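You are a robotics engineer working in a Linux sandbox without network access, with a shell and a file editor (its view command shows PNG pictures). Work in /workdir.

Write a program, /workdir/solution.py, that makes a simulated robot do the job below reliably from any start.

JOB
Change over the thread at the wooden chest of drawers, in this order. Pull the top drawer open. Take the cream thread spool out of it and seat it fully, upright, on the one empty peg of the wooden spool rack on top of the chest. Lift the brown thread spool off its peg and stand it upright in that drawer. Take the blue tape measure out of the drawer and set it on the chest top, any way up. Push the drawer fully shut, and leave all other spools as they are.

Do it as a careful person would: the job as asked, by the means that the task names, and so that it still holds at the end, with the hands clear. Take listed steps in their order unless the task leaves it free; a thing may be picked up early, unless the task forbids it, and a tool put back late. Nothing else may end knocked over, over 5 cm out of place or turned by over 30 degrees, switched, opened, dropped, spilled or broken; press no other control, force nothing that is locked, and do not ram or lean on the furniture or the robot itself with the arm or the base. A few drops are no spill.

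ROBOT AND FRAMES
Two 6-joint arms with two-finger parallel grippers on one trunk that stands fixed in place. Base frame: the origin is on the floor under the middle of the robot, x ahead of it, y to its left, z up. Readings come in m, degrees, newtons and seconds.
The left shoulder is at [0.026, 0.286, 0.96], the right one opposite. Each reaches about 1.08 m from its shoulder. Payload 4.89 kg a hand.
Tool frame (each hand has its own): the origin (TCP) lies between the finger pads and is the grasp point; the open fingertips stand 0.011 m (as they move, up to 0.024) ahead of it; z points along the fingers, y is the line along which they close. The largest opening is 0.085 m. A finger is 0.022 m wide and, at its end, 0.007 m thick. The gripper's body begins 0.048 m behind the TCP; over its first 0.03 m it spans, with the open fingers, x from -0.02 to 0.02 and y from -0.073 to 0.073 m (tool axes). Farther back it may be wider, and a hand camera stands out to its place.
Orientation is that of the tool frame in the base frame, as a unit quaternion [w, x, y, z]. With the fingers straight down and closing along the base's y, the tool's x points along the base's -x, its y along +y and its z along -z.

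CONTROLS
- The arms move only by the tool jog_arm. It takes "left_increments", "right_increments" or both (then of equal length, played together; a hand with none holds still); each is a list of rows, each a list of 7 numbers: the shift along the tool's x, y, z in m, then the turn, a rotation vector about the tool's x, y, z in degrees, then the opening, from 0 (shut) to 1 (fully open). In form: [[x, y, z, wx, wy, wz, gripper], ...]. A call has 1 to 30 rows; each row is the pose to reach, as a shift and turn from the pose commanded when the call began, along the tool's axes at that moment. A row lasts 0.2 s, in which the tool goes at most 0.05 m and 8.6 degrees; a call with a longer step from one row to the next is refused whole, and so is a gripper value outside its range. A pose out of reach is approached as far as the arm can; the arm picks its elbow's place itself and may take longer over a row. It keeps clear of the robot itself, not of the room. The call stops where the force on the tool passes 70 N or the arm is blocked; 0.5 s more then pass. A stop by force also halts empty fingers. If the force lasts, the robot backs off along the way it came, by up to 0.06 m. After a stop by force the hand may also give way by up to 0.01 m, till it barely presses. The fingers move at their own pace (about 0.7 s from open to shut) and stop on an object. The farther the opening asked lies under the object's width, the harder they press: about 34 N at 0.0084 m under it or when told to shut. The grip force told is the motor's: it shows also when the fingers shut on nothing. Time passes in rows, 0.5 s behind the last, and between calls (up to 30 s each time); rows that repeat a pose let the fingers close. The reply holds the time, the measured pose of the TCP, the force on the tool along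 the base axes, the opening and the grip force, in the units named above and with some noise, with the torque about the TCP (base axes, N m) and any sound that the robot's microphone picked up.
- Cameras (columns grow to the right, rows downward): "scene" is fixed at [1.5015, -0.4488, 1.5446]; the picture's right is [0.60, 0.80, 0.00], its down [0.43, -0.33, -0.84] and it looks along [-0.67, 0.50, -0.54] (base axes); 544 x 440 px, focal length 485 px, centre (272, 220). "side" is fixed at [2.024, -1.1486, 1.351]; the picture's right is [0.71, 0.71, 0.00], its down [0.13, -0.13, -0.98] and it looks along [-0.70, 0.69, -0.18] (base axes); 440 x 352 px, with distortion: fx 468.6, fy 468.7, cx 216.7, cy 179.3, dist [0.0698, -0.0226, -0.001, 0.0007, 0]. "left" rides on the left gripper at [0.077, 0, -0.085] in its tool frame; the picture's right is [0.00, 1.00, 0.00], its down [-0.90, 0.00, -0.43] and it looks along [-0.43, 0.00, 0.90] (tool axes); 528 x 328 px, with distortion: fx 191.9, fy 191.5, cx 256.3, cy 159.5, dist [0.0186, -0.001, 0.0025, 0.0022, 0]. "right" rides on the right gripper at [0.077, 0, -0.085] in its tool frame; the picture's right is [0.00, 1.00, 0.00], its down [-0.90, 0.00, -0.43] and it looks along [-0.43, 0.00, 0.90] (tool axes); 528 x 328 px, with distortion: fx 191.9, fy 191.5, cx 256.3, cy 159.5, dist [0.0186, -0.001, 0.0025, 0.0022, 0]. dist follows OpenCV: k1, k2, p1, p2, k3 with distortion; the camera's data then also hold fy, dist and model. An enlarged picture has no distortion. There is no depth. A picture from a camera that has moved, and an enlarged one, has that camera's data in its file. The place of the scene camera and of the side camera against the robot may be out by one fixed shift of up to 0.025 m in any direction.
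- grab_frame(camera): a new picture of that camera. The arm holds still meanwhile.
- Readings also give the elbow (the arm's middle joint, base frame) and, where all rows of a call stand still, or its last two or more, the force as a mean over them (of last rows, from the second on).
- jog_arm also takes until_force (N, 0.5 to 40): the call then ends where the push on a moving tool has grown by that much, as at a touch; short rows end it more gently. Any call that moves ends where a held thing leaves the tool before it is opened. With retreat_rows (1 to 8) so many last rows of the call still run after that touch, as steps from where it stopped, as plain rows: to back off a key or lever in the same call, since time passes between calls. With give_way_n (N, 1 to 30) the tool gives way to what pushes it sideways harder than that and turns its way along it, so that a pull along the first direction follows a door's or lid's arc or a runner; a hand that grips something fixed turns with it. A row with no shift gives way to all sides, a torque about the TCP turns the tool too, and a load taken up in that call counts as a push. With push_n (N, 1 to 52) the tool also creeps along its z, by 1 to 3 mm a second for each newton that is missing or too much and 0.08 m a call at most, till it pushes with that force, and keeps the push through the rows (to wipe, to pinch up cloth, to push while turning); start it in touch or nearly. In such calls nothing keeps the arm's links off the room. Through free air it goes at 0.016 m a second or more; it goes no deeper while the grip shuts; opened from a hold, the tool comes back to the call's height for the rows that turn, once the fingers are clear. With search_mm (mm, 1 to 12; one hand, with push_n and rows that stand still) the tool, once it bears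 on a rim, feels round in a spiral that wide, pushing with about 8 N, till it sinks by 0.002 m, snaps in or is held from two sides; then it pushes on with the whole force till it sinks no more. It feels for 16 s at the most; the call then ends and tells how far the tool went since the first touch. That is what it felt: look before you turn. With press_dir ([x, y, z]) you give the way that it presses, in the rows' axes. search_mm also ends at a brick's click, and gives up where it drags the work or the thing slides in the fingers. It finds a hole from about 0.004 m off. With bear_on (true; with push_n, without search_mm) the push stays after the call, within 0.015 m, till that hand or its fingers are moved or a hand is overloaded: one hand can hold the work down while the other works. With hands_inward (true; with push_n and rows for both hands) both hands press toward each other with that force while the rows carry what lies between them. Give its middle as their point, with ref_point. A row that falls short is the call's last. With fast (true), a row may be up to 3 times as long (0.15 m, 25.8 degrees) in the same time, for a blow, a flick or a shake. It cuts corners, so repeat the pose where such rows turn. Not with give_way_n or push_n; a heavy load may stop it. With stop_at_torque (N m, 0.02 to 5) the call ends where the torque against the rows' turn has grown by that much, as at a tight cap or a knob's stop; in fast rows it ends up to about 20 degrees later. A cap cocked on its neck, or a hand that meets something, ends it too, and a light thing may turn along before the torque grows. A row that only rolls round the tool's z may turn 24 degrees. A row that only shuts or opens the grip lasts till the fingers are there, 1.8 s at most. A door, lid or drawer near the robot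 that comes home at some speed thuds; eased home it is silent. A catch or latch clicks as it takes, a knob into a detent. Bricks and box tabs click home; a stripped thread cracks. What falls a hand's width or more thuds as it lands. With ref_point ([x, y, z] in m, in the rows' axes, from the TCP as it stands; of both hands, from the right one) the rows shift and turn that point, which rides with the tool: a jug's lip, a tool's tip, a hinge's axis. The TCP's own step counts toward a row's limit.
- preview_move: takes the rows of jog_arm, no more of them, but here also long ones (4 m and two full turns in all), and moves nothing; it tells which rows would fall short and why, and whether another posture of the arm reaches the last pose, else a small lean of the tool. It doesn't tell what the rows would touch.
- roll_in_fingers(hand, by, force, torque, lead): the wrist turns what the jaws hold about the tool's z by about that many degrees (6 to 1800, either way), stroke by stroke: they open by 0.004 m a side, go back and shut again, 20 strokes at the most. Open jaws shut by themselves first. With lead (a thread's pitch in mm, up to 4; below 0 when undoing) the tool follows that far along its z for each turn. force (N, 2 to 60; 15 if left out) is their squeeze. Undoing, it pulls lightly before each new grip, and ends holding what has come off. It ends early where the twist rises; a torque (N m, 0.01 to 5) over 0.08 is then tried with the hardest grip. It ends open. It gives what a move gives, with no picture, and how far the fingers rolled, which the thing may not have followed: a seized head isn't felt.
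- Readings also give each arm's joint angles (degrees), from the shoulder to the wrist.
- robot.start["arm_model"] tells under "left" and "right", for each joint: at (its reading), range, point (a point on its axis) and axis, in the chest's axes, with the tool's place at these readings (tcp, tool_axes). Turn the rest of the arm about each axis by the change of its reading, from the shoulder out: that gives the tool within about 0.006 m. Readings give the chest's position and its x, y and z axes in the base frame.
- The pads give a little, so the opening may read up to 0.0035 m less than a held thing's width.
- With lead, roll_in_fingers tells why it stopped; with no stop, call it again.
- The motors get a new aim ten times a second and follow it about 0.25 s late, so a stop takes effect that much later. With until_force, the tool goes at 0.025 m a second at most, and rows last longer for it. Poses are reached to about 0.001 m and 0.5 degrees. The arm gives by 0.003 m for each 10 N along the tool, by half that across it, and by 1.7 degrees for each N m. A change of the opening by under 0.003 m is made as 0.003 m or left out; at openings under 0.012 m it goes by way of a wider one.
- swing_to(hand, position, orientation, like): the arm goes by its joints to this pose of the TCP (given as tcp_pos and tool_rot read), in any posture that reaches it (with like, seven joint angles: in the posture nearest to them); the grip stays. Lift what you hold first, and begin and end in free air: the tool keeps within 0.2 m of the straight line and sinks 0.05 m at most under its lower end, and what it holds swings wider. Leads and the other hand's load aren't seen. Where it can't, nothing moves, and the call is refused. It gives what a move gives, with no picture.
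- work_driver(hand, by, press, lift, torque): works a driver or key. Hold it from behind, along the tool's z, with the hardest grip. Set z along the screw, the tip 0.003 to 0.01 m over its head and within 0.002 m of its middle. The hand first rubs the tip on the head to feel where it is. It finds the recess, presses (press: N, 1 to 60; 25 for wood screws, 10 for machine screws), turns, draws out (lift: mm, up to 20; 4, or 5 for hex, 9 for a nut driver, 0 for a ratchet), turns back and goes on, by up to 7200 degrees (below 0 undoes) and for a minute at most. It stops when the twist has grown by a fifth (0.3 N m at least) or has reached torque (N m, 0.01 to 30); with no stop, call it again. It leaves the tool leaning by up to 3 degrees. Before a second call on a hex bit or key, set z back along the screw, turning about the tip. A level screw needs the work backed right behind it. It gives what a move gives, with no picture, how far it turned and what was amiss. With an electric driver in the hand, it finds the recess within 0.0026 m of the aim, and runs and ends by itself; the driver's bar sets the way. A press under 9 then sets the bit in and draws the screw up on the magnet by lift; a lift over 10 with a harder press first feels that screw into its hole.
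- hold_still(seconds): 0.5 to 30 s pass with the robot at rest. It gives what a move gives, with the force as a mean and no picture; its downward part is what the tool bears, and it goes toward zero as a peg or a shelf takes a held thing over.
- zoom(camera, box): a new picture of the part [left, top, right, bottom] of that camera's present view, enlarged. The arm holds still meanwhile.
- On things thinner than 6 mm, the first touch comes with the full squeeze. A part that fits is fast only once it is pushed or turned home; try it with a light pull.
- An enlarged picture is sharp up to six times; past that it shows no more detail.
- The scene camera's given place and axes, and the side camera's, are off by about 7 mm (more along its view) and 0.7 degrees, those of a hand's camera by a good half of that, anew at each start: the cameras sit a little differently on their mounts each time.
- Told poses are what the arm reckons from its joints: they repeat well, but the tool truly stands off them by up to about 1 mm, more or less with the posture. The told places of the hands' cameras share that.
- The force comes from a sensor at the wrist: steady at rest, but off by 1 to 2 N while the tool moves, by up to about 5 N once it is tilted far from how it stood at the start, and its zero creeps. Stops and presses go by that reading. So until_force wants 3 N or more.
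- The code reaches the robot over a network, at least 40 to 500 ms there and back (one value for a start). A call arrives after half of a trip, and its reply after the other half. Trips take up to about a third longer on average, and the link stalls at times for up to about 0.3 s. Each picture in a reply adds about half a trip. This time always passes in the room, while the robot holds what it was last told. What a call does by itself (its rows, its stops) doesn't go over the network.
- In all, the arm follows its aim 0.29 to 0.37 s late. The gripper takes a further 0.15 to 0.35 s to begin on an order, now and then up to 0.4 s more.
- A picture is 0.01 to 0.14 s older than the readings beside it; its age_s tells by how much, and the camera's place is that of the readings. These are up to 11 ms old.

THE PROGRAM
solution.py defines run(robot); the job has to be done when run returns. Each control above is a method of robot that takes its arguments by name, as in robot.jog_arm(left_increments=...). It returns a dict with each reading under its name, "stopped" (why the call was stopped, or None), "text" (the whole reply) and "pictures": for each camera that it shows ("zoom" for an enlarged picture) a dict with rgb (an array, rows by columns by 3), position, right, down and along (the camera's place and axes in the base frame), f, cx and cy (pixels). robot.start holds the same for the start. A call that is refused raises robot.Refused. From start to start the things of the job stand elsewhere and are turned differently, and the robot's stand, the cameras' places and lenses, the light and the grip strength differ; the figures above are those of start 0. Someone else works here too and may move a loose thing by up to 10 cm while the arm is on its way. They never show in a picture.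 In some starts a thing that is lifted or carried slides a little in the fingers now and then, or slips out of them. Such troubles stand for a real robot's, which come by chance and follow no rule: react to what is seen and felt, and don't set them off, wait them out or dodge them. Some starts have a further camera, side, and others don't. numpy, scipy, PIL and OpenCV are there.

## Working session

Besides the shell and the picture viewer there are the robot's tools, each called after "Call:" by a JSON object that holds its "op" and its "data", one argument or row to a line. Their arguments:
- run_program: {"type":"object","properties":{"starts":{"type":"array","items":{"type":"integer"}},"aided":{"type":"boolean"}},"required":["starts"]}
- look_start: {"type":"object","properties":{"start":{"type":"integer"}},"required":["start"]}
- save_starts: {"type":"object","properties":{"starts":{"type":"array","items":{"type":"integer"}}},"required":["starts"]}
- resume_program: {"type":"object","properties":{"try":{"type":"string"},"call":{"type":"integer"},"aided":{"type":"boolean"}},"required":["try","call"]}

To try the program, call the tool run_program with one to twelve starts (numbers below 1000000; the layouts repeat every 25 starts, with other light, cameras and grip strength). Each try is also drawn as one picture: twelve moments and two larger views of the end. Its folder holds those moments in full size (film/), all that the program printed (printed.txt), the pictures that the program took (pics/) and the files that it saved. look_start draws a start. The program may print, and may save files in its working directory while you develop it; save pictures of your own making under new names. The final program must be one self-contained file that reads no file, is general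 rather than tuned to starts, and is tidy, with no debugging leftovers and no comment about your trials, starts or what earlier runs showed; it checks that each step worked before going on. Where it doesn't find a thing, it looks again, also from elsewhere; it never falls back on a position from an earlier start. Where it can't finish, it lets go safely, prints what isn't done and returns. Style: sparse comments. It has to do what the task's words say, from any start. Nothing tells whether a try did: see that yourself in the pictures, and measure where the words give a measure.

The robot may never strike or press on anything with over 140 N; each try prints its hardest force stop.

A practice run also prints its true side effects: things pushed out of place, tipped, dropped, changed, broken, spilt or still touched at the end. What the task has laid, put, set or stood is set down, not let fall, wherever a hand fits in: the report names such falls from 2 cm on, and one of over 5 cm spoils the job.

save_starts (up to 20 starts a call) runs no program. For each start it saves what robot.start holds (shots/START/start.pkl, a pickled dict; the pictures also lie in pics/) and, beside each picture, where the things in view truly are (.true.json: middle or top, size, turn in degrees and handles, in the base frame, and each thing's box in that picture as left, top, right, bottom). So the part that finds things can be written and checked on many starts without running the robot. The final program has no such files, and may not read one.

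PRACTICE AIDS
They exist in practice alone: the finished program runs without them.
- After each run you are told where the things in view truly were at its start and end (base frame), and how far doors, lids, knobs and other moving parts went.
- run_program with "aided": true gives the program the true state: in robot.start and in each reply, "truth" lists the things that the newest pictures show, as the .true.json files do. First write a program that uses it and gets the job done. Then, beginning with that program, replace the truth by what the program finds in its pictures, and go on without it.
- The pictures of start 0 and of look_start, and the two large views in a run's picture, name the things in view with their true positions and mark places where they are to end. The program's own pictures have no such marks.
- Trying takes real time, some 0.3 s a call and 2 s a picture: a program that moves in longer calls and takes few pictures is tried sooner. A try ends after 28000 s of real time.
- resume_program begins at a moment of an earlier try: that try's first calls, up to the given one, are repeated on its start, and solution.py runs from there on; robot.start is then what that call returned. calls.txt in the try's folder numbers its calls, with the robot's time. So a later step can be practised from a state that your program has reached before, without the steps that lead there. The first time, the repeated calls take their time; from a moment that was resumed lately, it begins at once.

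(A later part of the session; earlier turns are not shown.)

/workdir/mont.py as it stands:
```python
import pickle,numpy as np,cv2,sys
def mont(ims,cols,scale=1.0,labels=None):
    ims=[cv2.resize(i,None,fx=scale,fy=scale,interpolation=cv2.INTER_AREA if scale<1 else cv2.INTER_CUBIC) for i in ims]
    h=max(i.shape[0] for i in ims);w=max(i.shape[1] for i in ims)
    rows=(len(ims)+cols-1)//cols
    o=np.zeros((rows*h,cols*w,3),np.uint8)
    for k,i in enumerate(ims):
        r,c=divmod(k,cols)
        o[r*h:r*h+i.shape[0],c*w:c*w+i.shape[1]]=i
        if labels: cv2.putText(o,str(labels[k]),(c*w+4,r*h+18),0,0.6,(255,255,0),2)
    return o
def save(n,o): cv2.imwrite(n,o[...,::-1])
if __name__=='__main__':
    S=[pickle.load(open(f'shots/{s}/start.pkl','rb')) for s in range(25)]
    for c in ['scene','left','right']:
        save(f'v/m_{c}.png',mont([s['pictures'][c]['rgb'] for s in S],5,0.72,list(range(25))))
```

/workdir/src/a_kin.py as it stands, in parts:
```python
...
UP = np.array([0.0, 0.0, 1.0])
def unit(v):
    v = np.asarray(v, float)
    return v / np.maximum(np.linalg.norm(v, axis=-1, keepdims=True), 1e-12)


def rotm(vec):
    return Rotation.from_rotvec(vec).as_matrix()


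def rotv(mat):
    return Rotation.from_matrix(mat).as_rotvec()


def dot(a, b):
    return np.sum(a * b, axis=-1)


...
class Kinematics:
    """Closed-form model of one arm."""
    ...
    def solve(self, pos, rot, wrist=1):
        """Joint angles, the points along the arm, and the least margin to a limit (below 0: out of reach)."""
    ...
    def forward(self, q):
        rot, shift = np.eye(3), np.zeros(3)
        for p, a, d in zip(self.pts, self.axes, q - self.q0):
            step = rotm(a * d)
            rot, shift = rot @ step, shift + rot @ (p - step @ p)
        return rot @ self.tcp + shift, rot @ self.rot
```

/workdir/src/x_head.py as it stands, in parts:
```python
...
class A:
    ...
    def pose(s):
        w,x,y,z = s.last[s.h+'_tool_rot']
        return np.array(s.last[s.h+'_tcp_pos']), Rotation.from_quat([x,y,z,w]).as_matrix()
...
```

View /workdir/v/a.png

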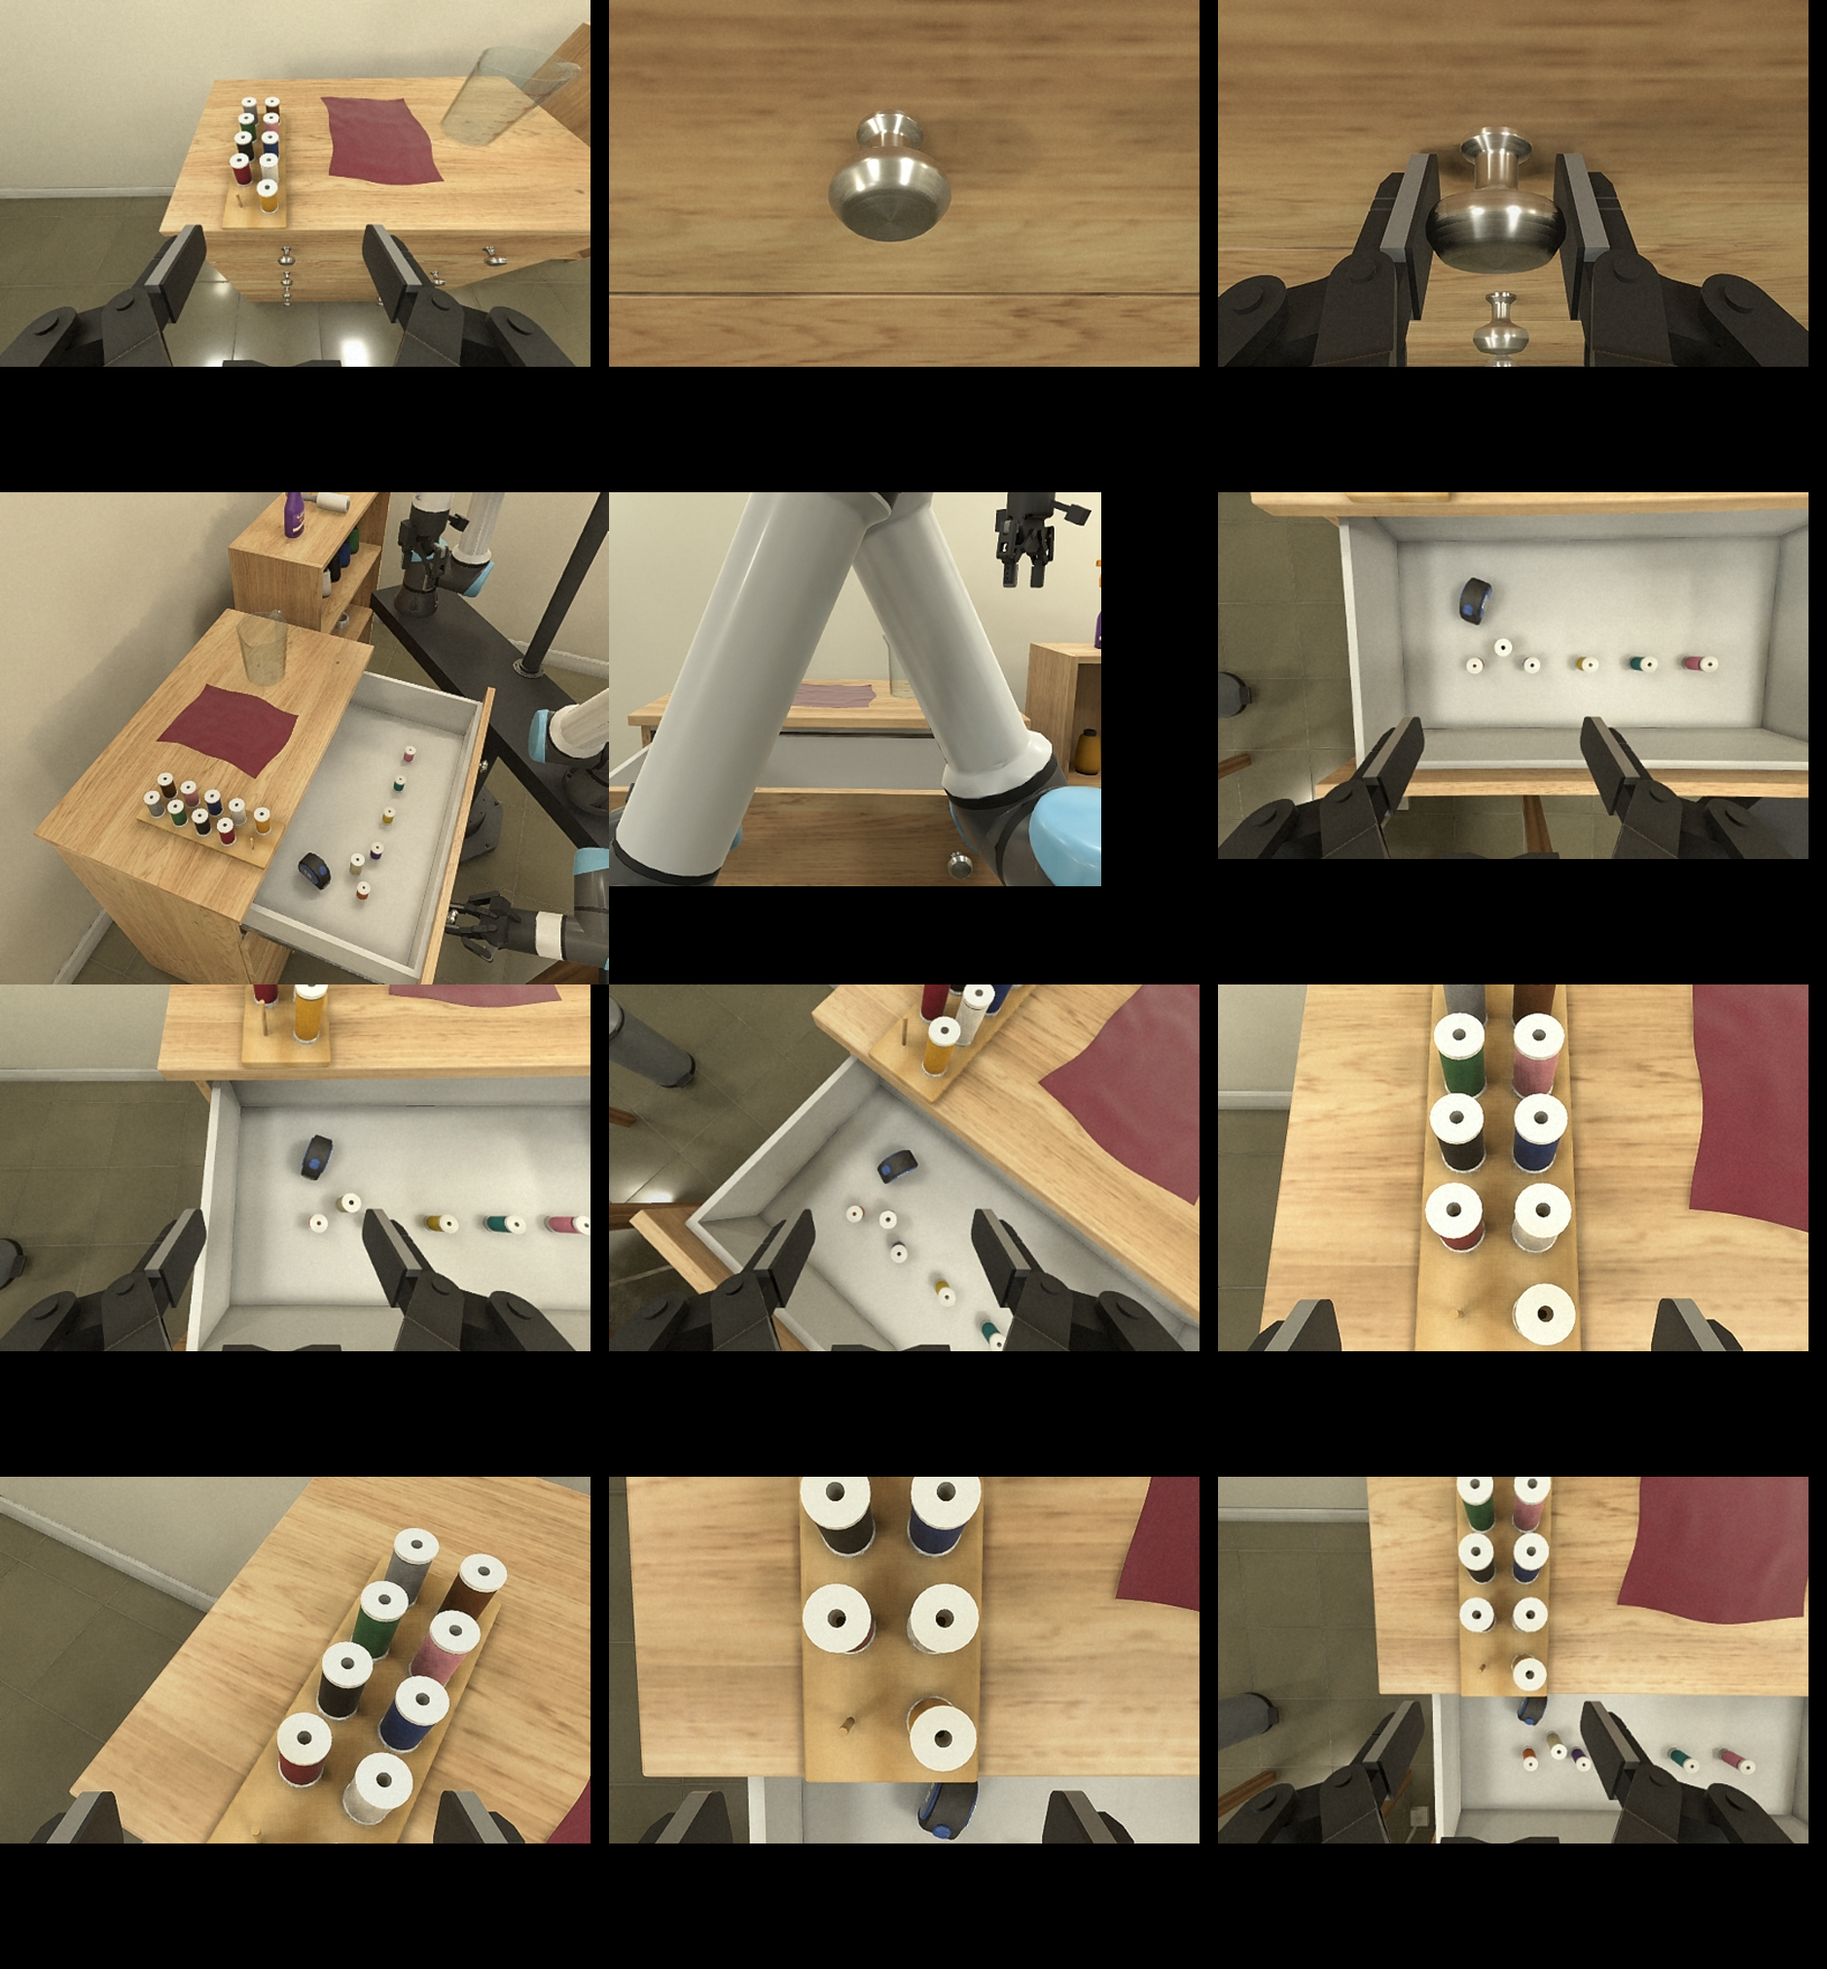

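```bash
cd /workdir; cat > src/b_view.py <<'E'


class View:
    """One picture with its camera."""

    def __init__(self, pic):
        self.rgb = np.asarray(pic["rgb"])
        self.origin = np.array(pic["position"], float)
        self.axes = rotm(rotv(np.column_stack([pic["right"], pic["down"], pic["along"]])))
        self.focal = np.array([pic["f"], pic.get("fy", pic["f"])], float)
        self.centre = np.array([pic["cx"], pic["cy"]], float) - PIXEL_MIDDLE
        self.dist = np.array(pic.get("dist", np.zeros(5)), float)
        self.size = np.array(self.rgb.shape[1::-1])

    def warp(self, xy):
        k1, k2, p1, p2, k3 = self.dist
        x, y = xy[..., 0], xy[..., 1]
        r2 = np.minimum(x * x + y * y, 4.0)
        gain = 1 + r2 * (k1 + r2 * (k2 + r2 * k3))
        return np.stack([x * gain + 2 * p1 * x * y + p2 * (r2 + 2 * x * x),
                         y * gain + p1 * (r2 + 2 * y * y) + 2 * p2 * x * y], -1)

    def project(self, pts):
        local = (np.asarray(pts) - self.origin) @ self.axes
        return self.warp(local[..., :2] / np.maximum(local[..., 2:], 1e-3)) * self.focal + self.centre

    def rays(self, px):
        target = (np.asarray(px, float) - self.centre) / self.focal
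        xy = target
        for _ in range(6):
            xy = xy + target - self.warp(xy)
        return unit(np.concatenate([xy, np.ones_like(xy[..., :1])], -1) @ self.axes.T)

    def hit(self, px, point, normal=UP):
        ray = self.rays(px)
        return self.origin + ray * (dot(point - self.origin, normal) / dot(ray, normal))[..., None]

    def sees(self, pts, border=1):
        px = self.project(pts)
        return np.all((px >= border) & (px <= self.size - 1 - border), axis=-1)

    def sample(self, pts, image=None):
        image = self.rgb if image is None else image
        px = np.clip(self.project(pts), -5, 5000).astype(np.float32)
        grid = px if px.ndim == 3 else px.reshape(-1, 1, 2)
        out = cv2.remap(image, grid[..., 0], grid[..., 1], cv2.INTER_LINEAR, borderMode=cv2.BORDER_REPLICATE)
        return out.reshape(px.shape[:-1] + image.shape[2:])
E
cat > t5.py <<'E'
PIXEL_MIDDLE=0.5
exec(open('src/a_kin.py').read());exec(open('src/b_view.py').read())
from mont import *
np.set_printoptions(precision=4,suppress=True,linewidth=200)
out=pickle.load(open('runs/006_start3/pics.pkl','rb'))
C=rotm([0,0,math.radians(-135)]);o=np.array([.845,.004,0])
def box(im,v,lo,hi,sc,W,col):
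    import itertools
    for ax in range(3):
        for c in itertools.product((0,1),repeat=2):
            a=np.array(lo,float);b=np.array(lo,float);ot=[i for i in range(3) if i!=ax]
            for i,ci in zip(ot,c): a[i]=b[i]=(lo,hi)[ci][i]
            b[ax]=hi[ax]
            P=W(np.linspace(a,b,30)); P=P[((P-v.origin)@v.axes[:,2])>0.03]
            if len(P): cv2.polylines(im,[((v.project(P)+.5)*sc).astype('i4')],False,col,1)
W=lambda p:o+p@C.T
ims=[]
d=.343
for i in (7,9,5):
    v=View(out[i]['pic']);im=cv2.resize(v.rgb,None,fx=1.8,fy=1.8,interpolation=cv2.INTER_CUBIC)
    box(im,v,(-.3435,-.1834-d,.769),(.3435,.1706-d,.885),1.8,W,(255,0,0))
    box(im,v,(-.374,-.214-d,.735),(.374,-.196-d,.925),1.8,W,(0,255,0))
    box(im,v,(-.394,-.219,.928),(.394,.219,.95),1.8,W,(0,0,255))
    box(im,v,(-.04,-.54,.75),(.16,.54,.797),1.8,lambda p:p,(255,255,0))
    ims.append(im)
o2=pickle.load(open('runs/006_start24/pics.pkl','rb'))
v=View(o2[5]['pic']);im=cv2.resize(v.rgb,None,fx=1.8,fy=1.8,interpolation=cv2.INTER_CUBIC)
box(im,v,(-.04,-.54,.75),(.16,.54,.797),1.8,lambda p:p,(255,255,0));ims.append(im)
save('v/a.png',mont(ims,2))
E
python3 t5.py
```

```text
(no output)
```

View /workdir/v/a.png

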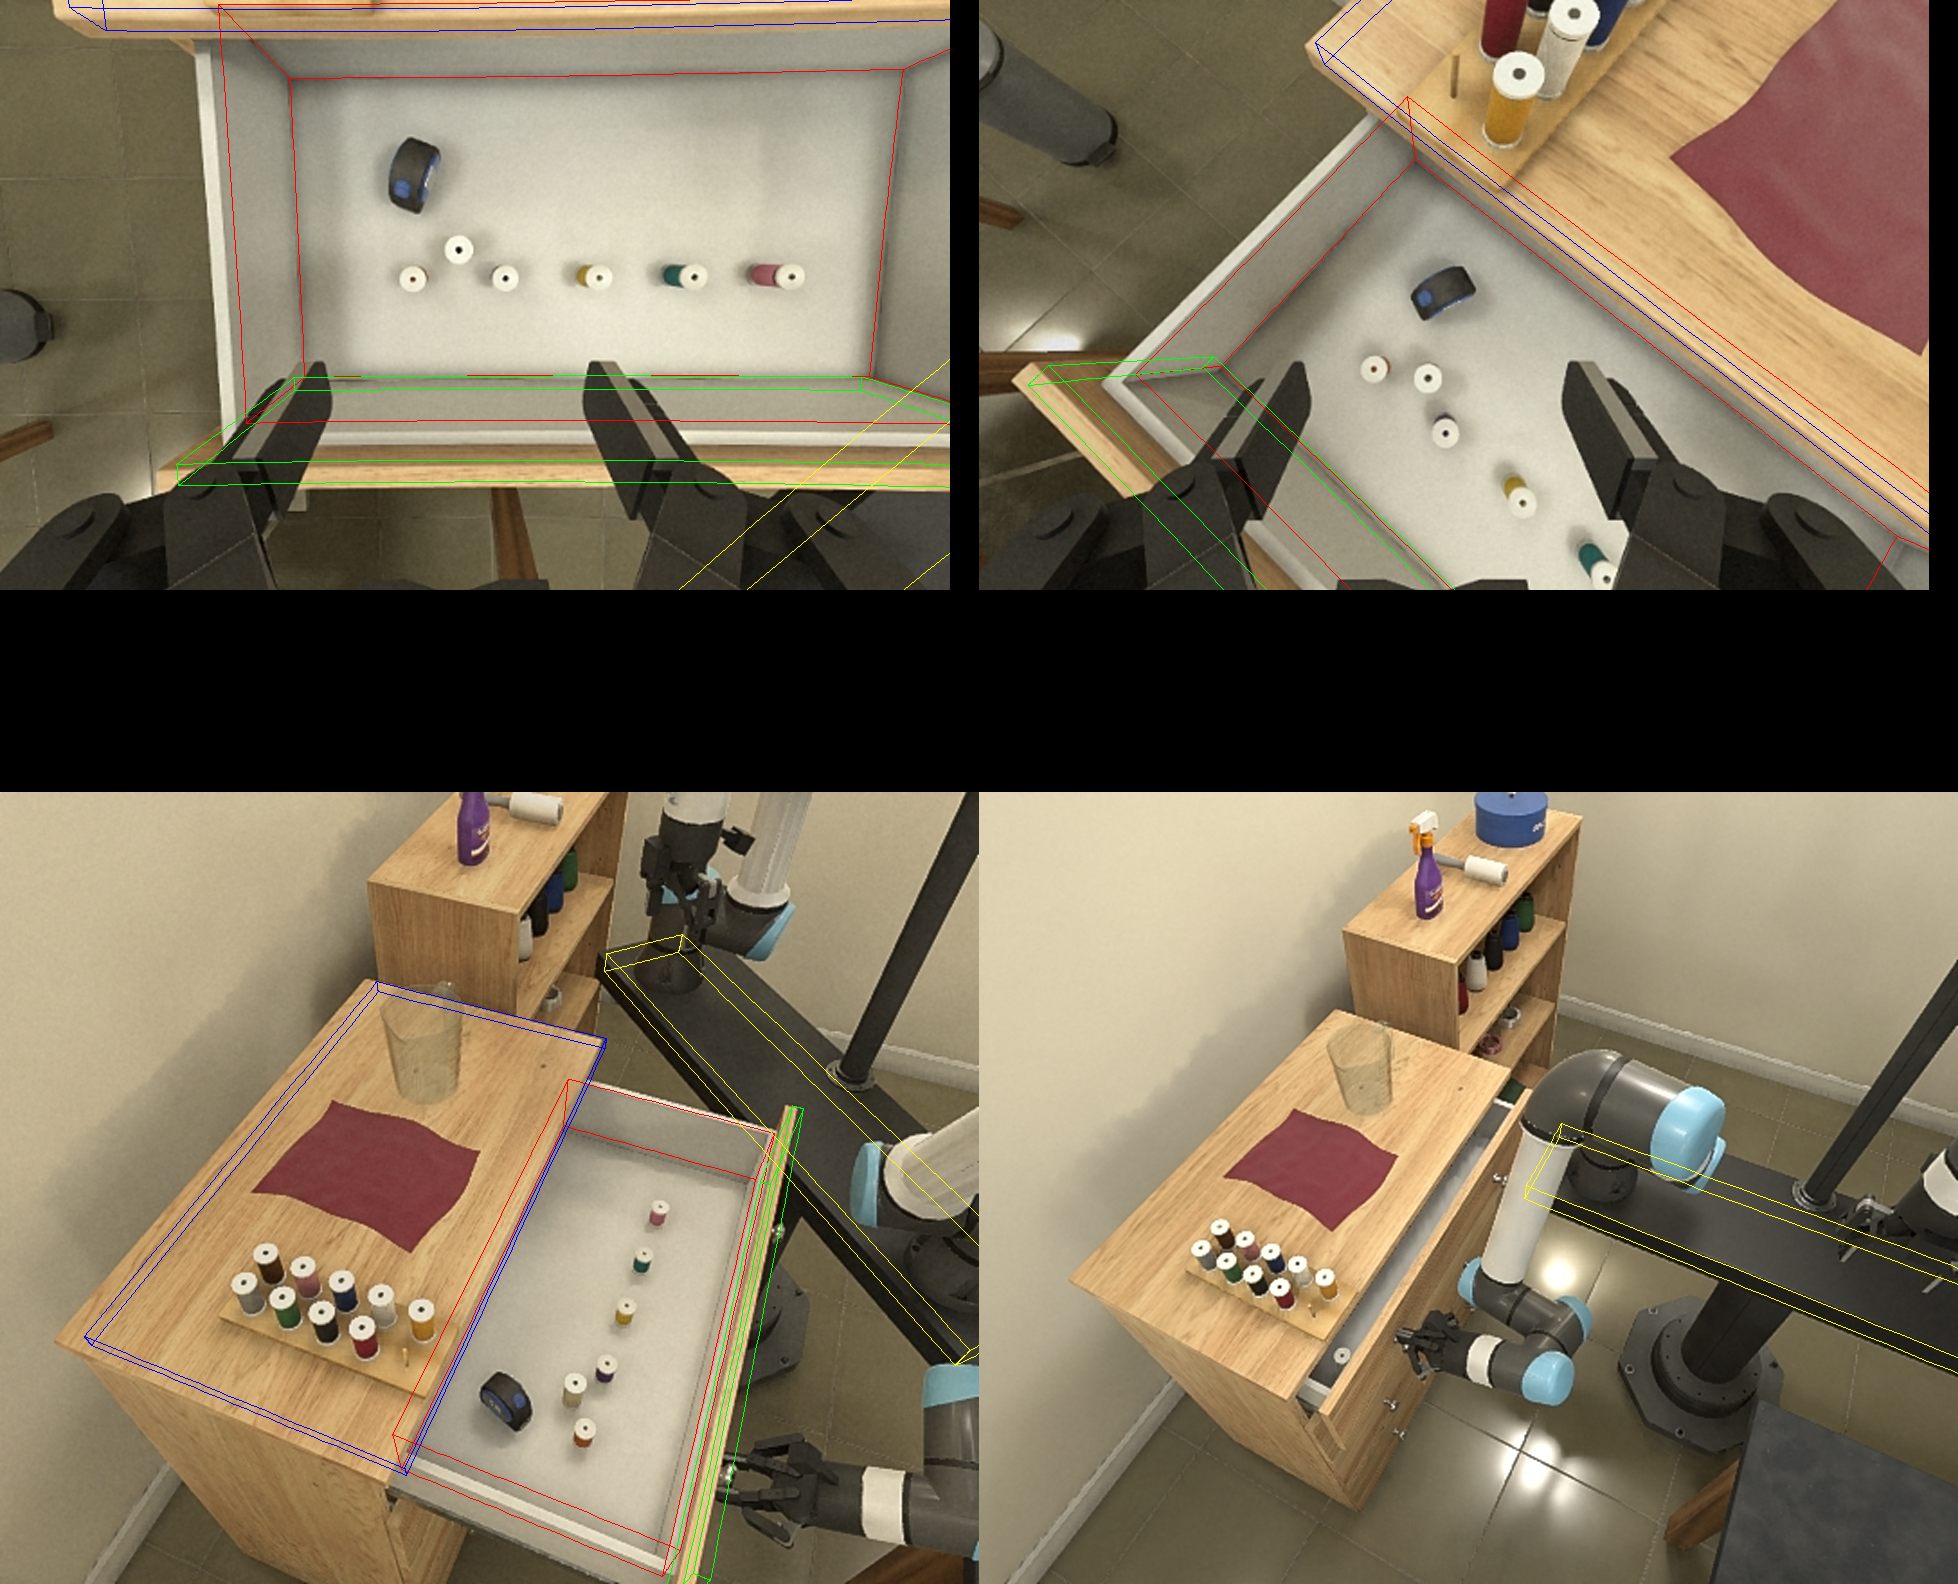

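```bash
cd /workdir; cat > src/x_e3.py <<'E'
def run(robot):
    rng=np.random.default_rng(0); res=[]
    for hand in ('right','left'):
        a=A(robot,hand)
        k = Kinematics(robot.start['arm_model'][hand], np.array(robot.start['chest position']))
        q0=np.radians(robot.start[hand+'_joint angles'])[k.JOINTS]
        p0,R0=a.pose()
        for i in range(90):
            q1=np.radians([rng.uniform(-60,10),rng.uniform(0,60),rng.uniform(10,130),rng.uniform(0,200),rng.choice([rng.uniform(10,50),rng.uniform(125,168)]),rng.uniform(-170,170)])
            Q=q0+(q1-q0)*np.linspace(0,1,31)[1:,None]
            rows=[]
            for q in Q:
                p,R=k.forward(q); rows.append([float(x) for x in (*(R0.T@(p-p0)),*np.degrees(rotv(R0.T@R)),1)])
            try:
                r=robot.preview_move(**{hand+'_increments':rows}); t=r['text']
            except robot.Refused as e: t='REFUSED '+str(e); r={}
            res.append((hand,Q,t,{k_:v for k_,v in r.items() if k_!='text'}))
    pickle.dump(res,open('prev.pkl','wb'))
E
cat src/a_kin.py src/x_head.py src/x_e3.py > solution.py
```

```text
(no output)
```

Call:
{"op": "run_program", "data": {
  "starts": [2],
  "aided": true
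}}

```text
start 2: the program ran to its end; ended at 80 s after 180 calls; force stops 0; side effects: none; picture: runs/007_start2/film.png
truly, at the start (base frame, m): top notions chest drawer middle [0.797, 0.051, 0.81], slid to 0.0 (shut 0.0, open 0.343); free peg top [0.904, 0.33, 0.962], turned -135.0 degrees; thread spool middle [1.019, 0.151, 0.989], turned -135.0 degrees; notions chest top top [0.845, 0.004, 0.95], turned -135.0 degrees; measuring jug middle [0.704, -0.138, 1.022], turned -135.0 degrees
truly, at the end (base frame, m): top notions chest drawer middle [0.797, 0.051, 0.81], slid to 0.0 (shut 0.0, open 0.343); free peg top [0.904, 0.33, 0.962], turned -135.0 degrees; thread spool middle [1.019, 0.151, 0.989], turned -135.0 degrees; notions chest top top [0.845, 0.004, 0.95], turned -135.0 degrees; measuring jug middle [0.704, -0.138, 1.022], turned -135.0 degrees
truly, parts that move: top notions chest drawer slides from 0 (shut) to 343 (open) mm: 0 at the start, 0 to 0 on the way, 0 at the end
```

```bash
cd /workdir; python3 - <<'E'
import pickle,numpy as np,glob
res=pickle.load(open(glob.glob('runs/007*/prev.pkl')[0],'rb'))
print(res[0][3])
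for h,Q,t,r in res[:12]: print(np.degrees(Q[-1]).round(),t[:420])
E
```

```text
{'stopped': None, 'right hand would fall short': "row 22, 23, 24, 25, 26, 27, 28, 29, 30 (row 22: the arm would meet the robot's body; short by 0.008 m and 1.0 degrees; no clear posture reaches the last pose from here; it does with the tool turned by [-8.0, 6.0, -11.0] degrees about the base axes)", 'truth': [{'name': 'top notions chest drawer', 'centre': [0.797, 0.051, 0.81], 'handles': [[0.82, 0.313, 0.831], [0.535, 0.029, 0.831]], 'moves': 'slides', 'axis': [-0.71, 0.71, 0.0], 'now': 0.0, 'shut_open': [0.0, 0.343]}, {'name': 'free peg', 'top': [0.904, 0.33, 0.962], 'size': [0.032, 0.032], 'yaw': -135.0}, {'name': 'thread spool', 'centre': [1.019, 0.151, 0.989], 'size': [0.029, 0.029, 0.054], 'yaw': -135.0, 'tilt': 0, 'foot_top_z': [0.962, 1.016]}, {'name': 'notions chest top', 'top': [0.845, 0.004, 0.95], 'size': [0.788, 0.438], 'yaw': -135.0}, {'name': 'measuring jug', 'centre': [0.704, -0.138, 1.022], 'size': [0.173, 0.12, 0.145], 'yaw': -135.0, 'tilt': 0, 'foot_top_z': [0.95, 1.095], 'handles': [[0.647, -0.195, 1.03]]}], 'pictures': {}}
[-15.  16.  15.   3. 164.  78.] right hand would fall short: row 22, 23, 24, 25, 26, 27, 28, 29, 30 (row 22: the arm would meet the robot's body; short by 0.008 m and 1.0 degrees; no clear posture reaches the last pose from here; it does with the tool turned by [-8.0, 6.0, -11.0] degrees about the base axes)
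[-22.  56. 108.   1. 126.  78.] right hand would fall short: row 29, 30 (row 29: the arm would meet the robot's body; short by 0.014 m and 4.0 degrees; no clear posture reaches the last pose from here; it does with the tool turned by [-12.0, -2.0, -8.0] degrees about the base axes)
[-48.  52.  75.  60.  27.  58.] every row is in reach
[-15.  37.  56. 199.  49.  51.] every row is in reach
[-12.  23.  26. 144.  31. 132.] every row is in reach
[  5.  21.  79.  64.  34. -37.] every row is in reach
[  2.  14.  85.  17.  43. 128.] every row is in reach
[ -56.   20.   28.   90.   42. -152.] every row is in reach
[-32.  12.  21. 116. 154. 150.] right hand would fall short: row 24 (row 24: joint 3 at its end (1 is at the shoulder); short by 0.029 m and 282.0 degrees; another posture of the arm reaches the last pose)
[-34.   6.  85. 185.  28.  -0.] every row is in reach
[-30.  37. 129. 190.  28.  10.] every row is in reach
[ -5.  25.  98. 142.  47.  78.] every row is in reach
```

```bash
cd /workdir; cat > src/c_world.py <<'E'


def tip_ahead(gap):
    return 0.024 - 0.013 * (gap / FULL_GAP) ** 2.9


def hand_balls(gap):
    """The hand as balls (x, y, z, radius) in the tool frame; the first FINGER_BALLS are the fingers."""
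    tip, y = tip_ahead(gap), gap / 2
    fingers, rest = [], []
    for s in (-1, 1):
        fingers += [(x, s * (y + 0.0035), tip - 0.004, 0.004) for x in (-0.0075, 0, 0.0075)]
        fingers += [(x, s * (y + 0.0065), tip - d, 0.0065) for x in (-0.0055, 0, 0.0055)
                    for d in (0.011, 0.019, 0.027, 0.035)]
        rest += [(x, s * (y + d), tip - 0.048, 0.0105) for x in (-0.005, 0.005) for d in (0.007, 0.021)]
        rest += [(0, s * ((y + 0.023) * (1 - t) + 0.059 * t), (tip - 0.05) * (1 - t) - 0.085 * t, 0.011)
                 for t in (0.33, 0.66, 1)]
        rest += [(x, s * (y / 2 + 0.011), tip / 2 - 0.06, 0.009) for x in (-0.01, 0.01)]
        rest += [(0, s * 0.013, -0.068, 0.021), (0, s * 0.026, -0.086, 0.021)]
        rest += [(-0.043, s * 0.009, z, 0.015) for z in (-0.092, -0.112)]
    rest += [(0.027 * math.cos(t), 0.027 * math.sin(t), -0.108, 0.012) for t in np.arange(8) * math.pi / 4]
    rest += [(0, 0, z, 0.04) for z in (-0.127, -0.15, -0.175, -0.2)]
    rest += [(0.081, 0, -0.1, 0.022), (0.052, 0, -0.115, 0.011)]
    return np.array(fingers + rest)


def arm_balls(chain, rot):
    """The links as balls: upper arm (6), forearm (9), first wrist housing (2), the other wrist housings (6)."""
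    shoulder, elbow_in, elbow_out, wrist1, wrist2, centre = np.moveaxis(chain, 1, 0)
    parts = [(shoulder, elbow_in, np.linspace(0, 1, 6), [0.075, 0.06, 0.055, 0.055, 0.06, 0.075]),
             (elbow_out, wrist1, np.linspace(0, 0.92, 9), [0.065] + [0.045] * 8),
             (wrist1, wrist2, [-0.22, 0.3], [0.048] * 2),
             (wrist2, centre, [-0.27, 0.1, 0.5, 1.0], [0.048] * 4),
             (centre, centre - rot[:, :, 2], [0.03, -0.03], [0.048, 0.042])]
    pts = [a[:, None] + np.reshape(t, (1, -1, 1)) * (b - a)[:, None] for a, b, t, _ in parts]
    return np.concatenate(pts, 1), np.concatenate([r for *_, r in parts])


def ball_gap(a, ra, b, rb):
    sq = dot(a, a)[:, :, None] + dot(b, b)[:, None] - 2 * a @ np.swapaxes(b, 1, 2)
    return (np.sqrt(np.maximum(sq, 0)) - ra[:, None] - rb).min((1, 2))


class Solids:
    """Upright boxes and cylinders that the robot has to keep clear of."""

    def __init__(self):
        self.items = []

    def box(self, centre, half, yaw=0.0, rounding=0.0):
        self.items.append((np.array(centre, float), np.array(half, float), yaw, rounding))

    def post(self, foot, radius, height):
        self.box(foot + UP * height / 2, [0, 0, height / 2], 0.0, radius)

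    def distance(self, pts, reach=0.16):
        """Signed distance of each point to the nearest solid, capped at reach."""
        x, y, z = (np.ascontiguousarray(pts[..., i], np.float32).ravel() for i in range(3))
        best = np.full(len(x), reach, np.float32)
        for centre, half, yaw, rounding in self.items:
            c, s = math.cos(yaw), math.sin(yaw)
            wide = np.array([abs(c) * half[0] + abs(s) * half[1], abs(s) * half[0] + abs(c) * half[1]]) + rounding
            near = np.flatnonzero((np.abs(z - centre[2]) < half[2] + best) & (np.abs(x - centre[0]) < wide[0] + best)
                                  & (np.abs(y - centre[1]) < wide[1] + best))
            dx, dy = x[near] - centre[0], y[near] - centre[1]
            a, b = np.abs(c * dx + s * dy) - half[0], np.abs(c * dy - s * dx) - half[1]
            flat = np.hypot(np.maximum(a, 0), np.maximum(b, 0)) + np.minimum(np.maximum(a, b), 0) - rounding
            tall = np.abs(z[near] - centre[2]) - half[2]
            d = np.hypot(np.maximum(flat, 0), np.maximum(tall, 0)) + np.minimum(np.maximum(flat, tall), 0)
            best[near] = np.minimum(best[near], d)
        return best.reshape(pts.shape[:-1])
E
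cat > t6.py <<'E'
FULL_GAP=0.085
for f in ('a_kin','c_world'): exec(open(f'src/{f}.py').read())
import pickle,glob,re
np.set_printoptions(precision=3,suppress=True,linewidth=200)
res=pickle.load(open(glob.glob('runs/007*/prev.pkl')[0],'rb'))
st=pickle.load(open('shots/2/start.pkl','rb'))
K={h:Kinematics(st['arm_model'][h],np.array(st['chest position'])) for h in ['left','right']}
okv=[]
hb=hand_balls(.085)
for h,Q,t,r in res:
    k=K[h]; F=[k.forward(q) for q in Q]; P=np.array([f[0] for f in F]);R=np.array([f[1] for f in F])
    q,ch,m=k.solve(P,R); A,ra=arm_balls(ch,R); H=P[:,None]+hb[:,:3]@np.swapaxes(R,1,2)
    g1=ball_gap(H,hb[:,3],A[:,:17],ra[:17]); g2=ball_gap(A[:,20:],ra[20:],A[:,:14],ra[:14])
    mm=re.search(r'\(row (\d+): ([^;]*)',t)
    if mm:
        i=int(mm[1])-1
        if g1[i]>0.012 : print(h,mm[2],np.degrees(Q[i]).round(),g1[i].round(3),g2[i].round(3),P[i])
        else: print('ok',g1[i].round(3),end='; ')
    else: okv.append((g1.min(),g2.min()))
print(np.sort(np.array(okv),0)[:12].T)
E
python3 t6.py
```

```text
right the arm would meet the robot's body [ -2.  12.  32.  24. 144.  67.] 0.018 0.088 [ 0.466 -0.496  1.489]
ok -0.009; right joint 3 at its end (1 is at the shoulder) [-18.  10.  33. 109. 141. 127.] 0.027 0.119 [ 0.533 -0.633  1.7  ]
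right the arm would meet the robot's body [-13.  22. 115.  20. 141.  68.] 0.017 0.085 [ 0.29  -0.528  1.045]
right the arm would meet the robot's body [ -50.   20.   25.  126.  149. -111.] 0.02 0.113 [ 0.368 -0.898  1.713]
right the arm would meet the robot's body [  7.   3.  61.  85. 152.  82.] 0.021 0.116 [ 0.575 -0.432  1.488]
right the arm would meet the robot's body [-28.  41. 101. 121. 147.  73.] 0.023 0.115 [ 0.529 -0.748  0.817]
right joint 3 at its end (1 is at the shoulder) [  0.  15.  27. 134. 132. 139.] 0.032 0.114 [ 0.605 -0.446  1.77 ]
right joint 6 at its end (1 is at the shoulder) [ -3.   5.  79.  41.  44. 162.] 0.07 0.106 [ 0.463 -0.135  1.228]
right the arm would meet the robot's body [-26.  49.  24. 138. 155.  96.] 0.02 0.107 [ 0.772 -0.862  1.393]
right the arm would meet the robot's body [  5.  33.  19. 138. 156. 102.] 0.019 0.107 [ 0.709 -0.451  1.653]
right joint 6 at its end (1 is at the shoulder) [-42.  39.  47.  42.  49. 126.] 0.069 0.109 [ 0.704 -0.612  1.111]
right the arm would meet the robot's body [-36.  30.  18. 136. 147.  38.] 0.021 0.11 [ 0.538 -0.858  1.682]
ok 0.012; right the arm would meet the robot's body [-49.  36.  60. 121. 148.  78.] 0.023 0.115 [ 0.517 -1.063  1.184]
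right joint 3 at its end (1 is at the shoulder) [-20.  26.  47.  48.  41. 152.] 0.071 0.108 [ 0.717 -0.319  1.271]
right the arm would meet the robot's body [-35.  44. 111.  22. 142.  88.] 0.017 0.086 [ 0.261 -0.627  0.94 ]
right the arm would meet the robot's body [-16.  36.  51.  61. 151.  38.] 0.014 0.109 [ 0.688 -0.686  1.183]
right the arm would meet the robot's body [-24.  30. 122.  85.  50. 135.] 0.068 0.116 [ 0.423 -0.264  0.82 ]
right the arm would meet the robot's body [ -7.  25. 104. 121. 150.  81.] 0.022 0.114 [ 0.612 -0.565  0.966]
right the arm would meet the robot's body [  0.  31.  54. 133. 155. 100.] 0.019 0.109 [ 0.812 -0.501  1.365]
right the arm would meet the robot's body [ -36.   48.   45.  131.  148. -102.] 0.023 0.112 [ 0.716 -0.991  1.179]
right the arm would meet the robot's body [ -35.    6.   29.  103.  148. -129.] 0.016 0.118 [ 0.37  -0.728  1.743]
right the arm would meet the robot's body [-31.  35.  89. 130. 148.  79.] 0.023 0.112 [ 0.608 -0.829  0.964]
right the arm would meet the robot's body [ -29.   40.   41.   32.  150. -113.] 0.017 0.093 [ 0.578 -0.792  1.197]
left the arm would meet the robot's body [ -48.   31.   47.   76.  151. -115.] 0.013 0.114 [0.469 0.996 1.278]
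left the arm would meet the robot's body [-44.   1. 126. 157. 157. -78.] 0.015 0.096 [0.324 0.802 1.121]
left the arm would meet the robot's body [-30.  17. 126.  73. 151.  70.] 0.015 0.113 [0.27  0.629 0.921]
left the arm would meet the robot's body [-33.  10.  62.  86. 155. -96.] 0.016 0.116 [0.49  0.797 1.427]
ok -0.005; left joint 3 at its end (1 is at the shoulder) [-25.  51.  10. 133. 139. 121.] 0.028 0.114 [0.811 0.829 1.466]
left joint 6 at its end (1 is at the shoulder) [-38.  28. 111.  38.  33.  84.] 0.073 0.102 [0.512 0.348 0.964]
left the arm would meet the robot's body [-33.  25.  74. 116. 147.  48.] 0.018 0.116 [0.615 0.859 1.186]
ok -0.032; left the arm can't take that pose from this posture [-47.   4. 120.  30.  14.  57.] 0.076 0.091 [0.528 0.382 1.067]
left joint 3 at its end (1 is at the shoulder) [-24.  20.  49. 146. 147. 116.] 0.023 0.105 [0.641 0.751 1.563]
left joint 3 at its end (1 is at the shoulder) [-49.  40.  20.  50.  49. 130.] 0.069 0.111 [0.723 0.741 1.286]
left joint 3 at its end (1 is at the shoulder) [-12.  47.  19. 116. 155. 139.] 0.013 0.114 [0.838 0.672 1.415]
left the arm would meet the robot's body [-22.   2.  55. 108. 152. -95.] 0.021 0.116 [0.491 0.681 1.601]
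left the arm would meet the robot's body [-11.  10.  72. 142. 149.  41.] 0.016 0.107 [0.655 0.612 1.454]
left the arm would meet the robot's body [-18.   6.  81. 149. 152. -97.] 0.021 0.103 [0.585 0.679 1.439]
left the arm can't take that pose from this posture [-20.  -0.  44. 183. 127.  82.] 0.035 0.084 [0.354 0.542 1.881]
left the arm would meet the robot's body [  -3.   42.  100.   70.  151. -109.] 0.016 0.113 [0.5   0.521 0.834]
ok -0.005; left joint 3 at its end (1 is at the shoulder) [ -14.   -2.   37.  147.   34. -130.] 0.073 0.088 [0.429 0.169 1.85 ]
[[-0.038 -0.029 -0.029 -0.022 -0.017 -0.015 -0.004 -0.003 -0.002 -0.001  0.     0.   ]
 [ 0.047  0.052  0.052  0.052  0.053  0.057  0.057  0.058  0.06   0.061  0.062  0.069]]
```

Call:
{"op": "save_starts", "data": {
  "starts": [25,26,30,31,33,38,43,44,46,48,49,52,55,56,61,63,68,74,81,99]
}}

```text
shots/25: start.pkl, pics/000_scene.true.json, pics/000_right.true.json, pics/000_left.true.json, pics/000_side.true.json
shots/26: start.pkl, pics/000_scene.true.json, pics/000_right.true.json, pics/000_left.true.json, pics/000_side.true.json
shots/30: start.pkl, pics/000_scene.true.json, pics/000_right.true.json, pics/000_left.true.json, pics/000_side.true.json
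shots/31: start.pkl, pics/000_scene.true.json, pics/000_right.true.json, pics/000_left.true.json, pics/000_side.true.json
shots/33: start.pkl, pics/000_scene.true.json, pics/000_right.true.json, pics/000_left.true.json, pics/000_side.true.json
shots/38: start.pkl, pics/000_scene.true.json, pics/000_right.true.json, pics/000_left.true.json, pics/000_side.true.json
shots/43: start.pkl, pics/000_scene.true.json, pics/000_right.true.json, pics/000_left.true.json, pics/000_side.true.json
shots/44: start.pkl, pics/000_scene.true.json, pics/000_right.true.json, pics/000_left.true.json, pics/000_side.true.json
shots/46: start.pkl, pics/000_scene.true.json, pics/000_right.true.json, pics/000_left.true.json, pics/000_side.true.json
shots/48: start.pkl, pics/000_scene.true.json, pics/000_right.true.json, pics/000_left.true.json, pics/000_side.true.json
shots/49: start.pkl, pics/000_scene.true.json, pics/000_right.true.json, pics/000_left.true.json, pics/000_side.true.json
shots/52: start.pkl, pics/000_scene.true.json, pics/000_right.true.json, pics/000_left.true.json, pics/000_side.true.json
shots/55: start.pkl, pics/000_scene.true.json, pics/000_right.true.json, pics/000_left.true.json, pics/000_side.true.json
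shots/56: start.pkl, pics/000_scene.true.json, pics/000_right.true.json, pics/000_left.true.json, pics/000_side.true.json
shots/61: start.pkl, pics/000_scene.true.json, pics/000_right.true.json, pics/000_left.true.json, pics/000_side.true.json
shots/63: start.pkl, pics/000_scene.true.json, pics/000_right.true.json, pics/000_left.true.json, pics/000_side.true.json
shots/68: start.pkl, pics/000_scene.true.json, pics/000_right.true.json, pics/000_left.true.json, pics/000_side.true.json
shots/74: start.pkl, pics/000_scene.true.json, pics/000_right.true.json, pics/000_left.true.json, pics/000_side.true.json
shots/81: start.pkl, pics/000_scene.true.json, pics/000_right.true.json, pics/000_left.true.json, pics/000_side.true.json
shots/99: start.pkl, pics/000_scene.true.json, pics/000_right.true.json, pics/000_left.true.json, pics/000_side.true.json
```

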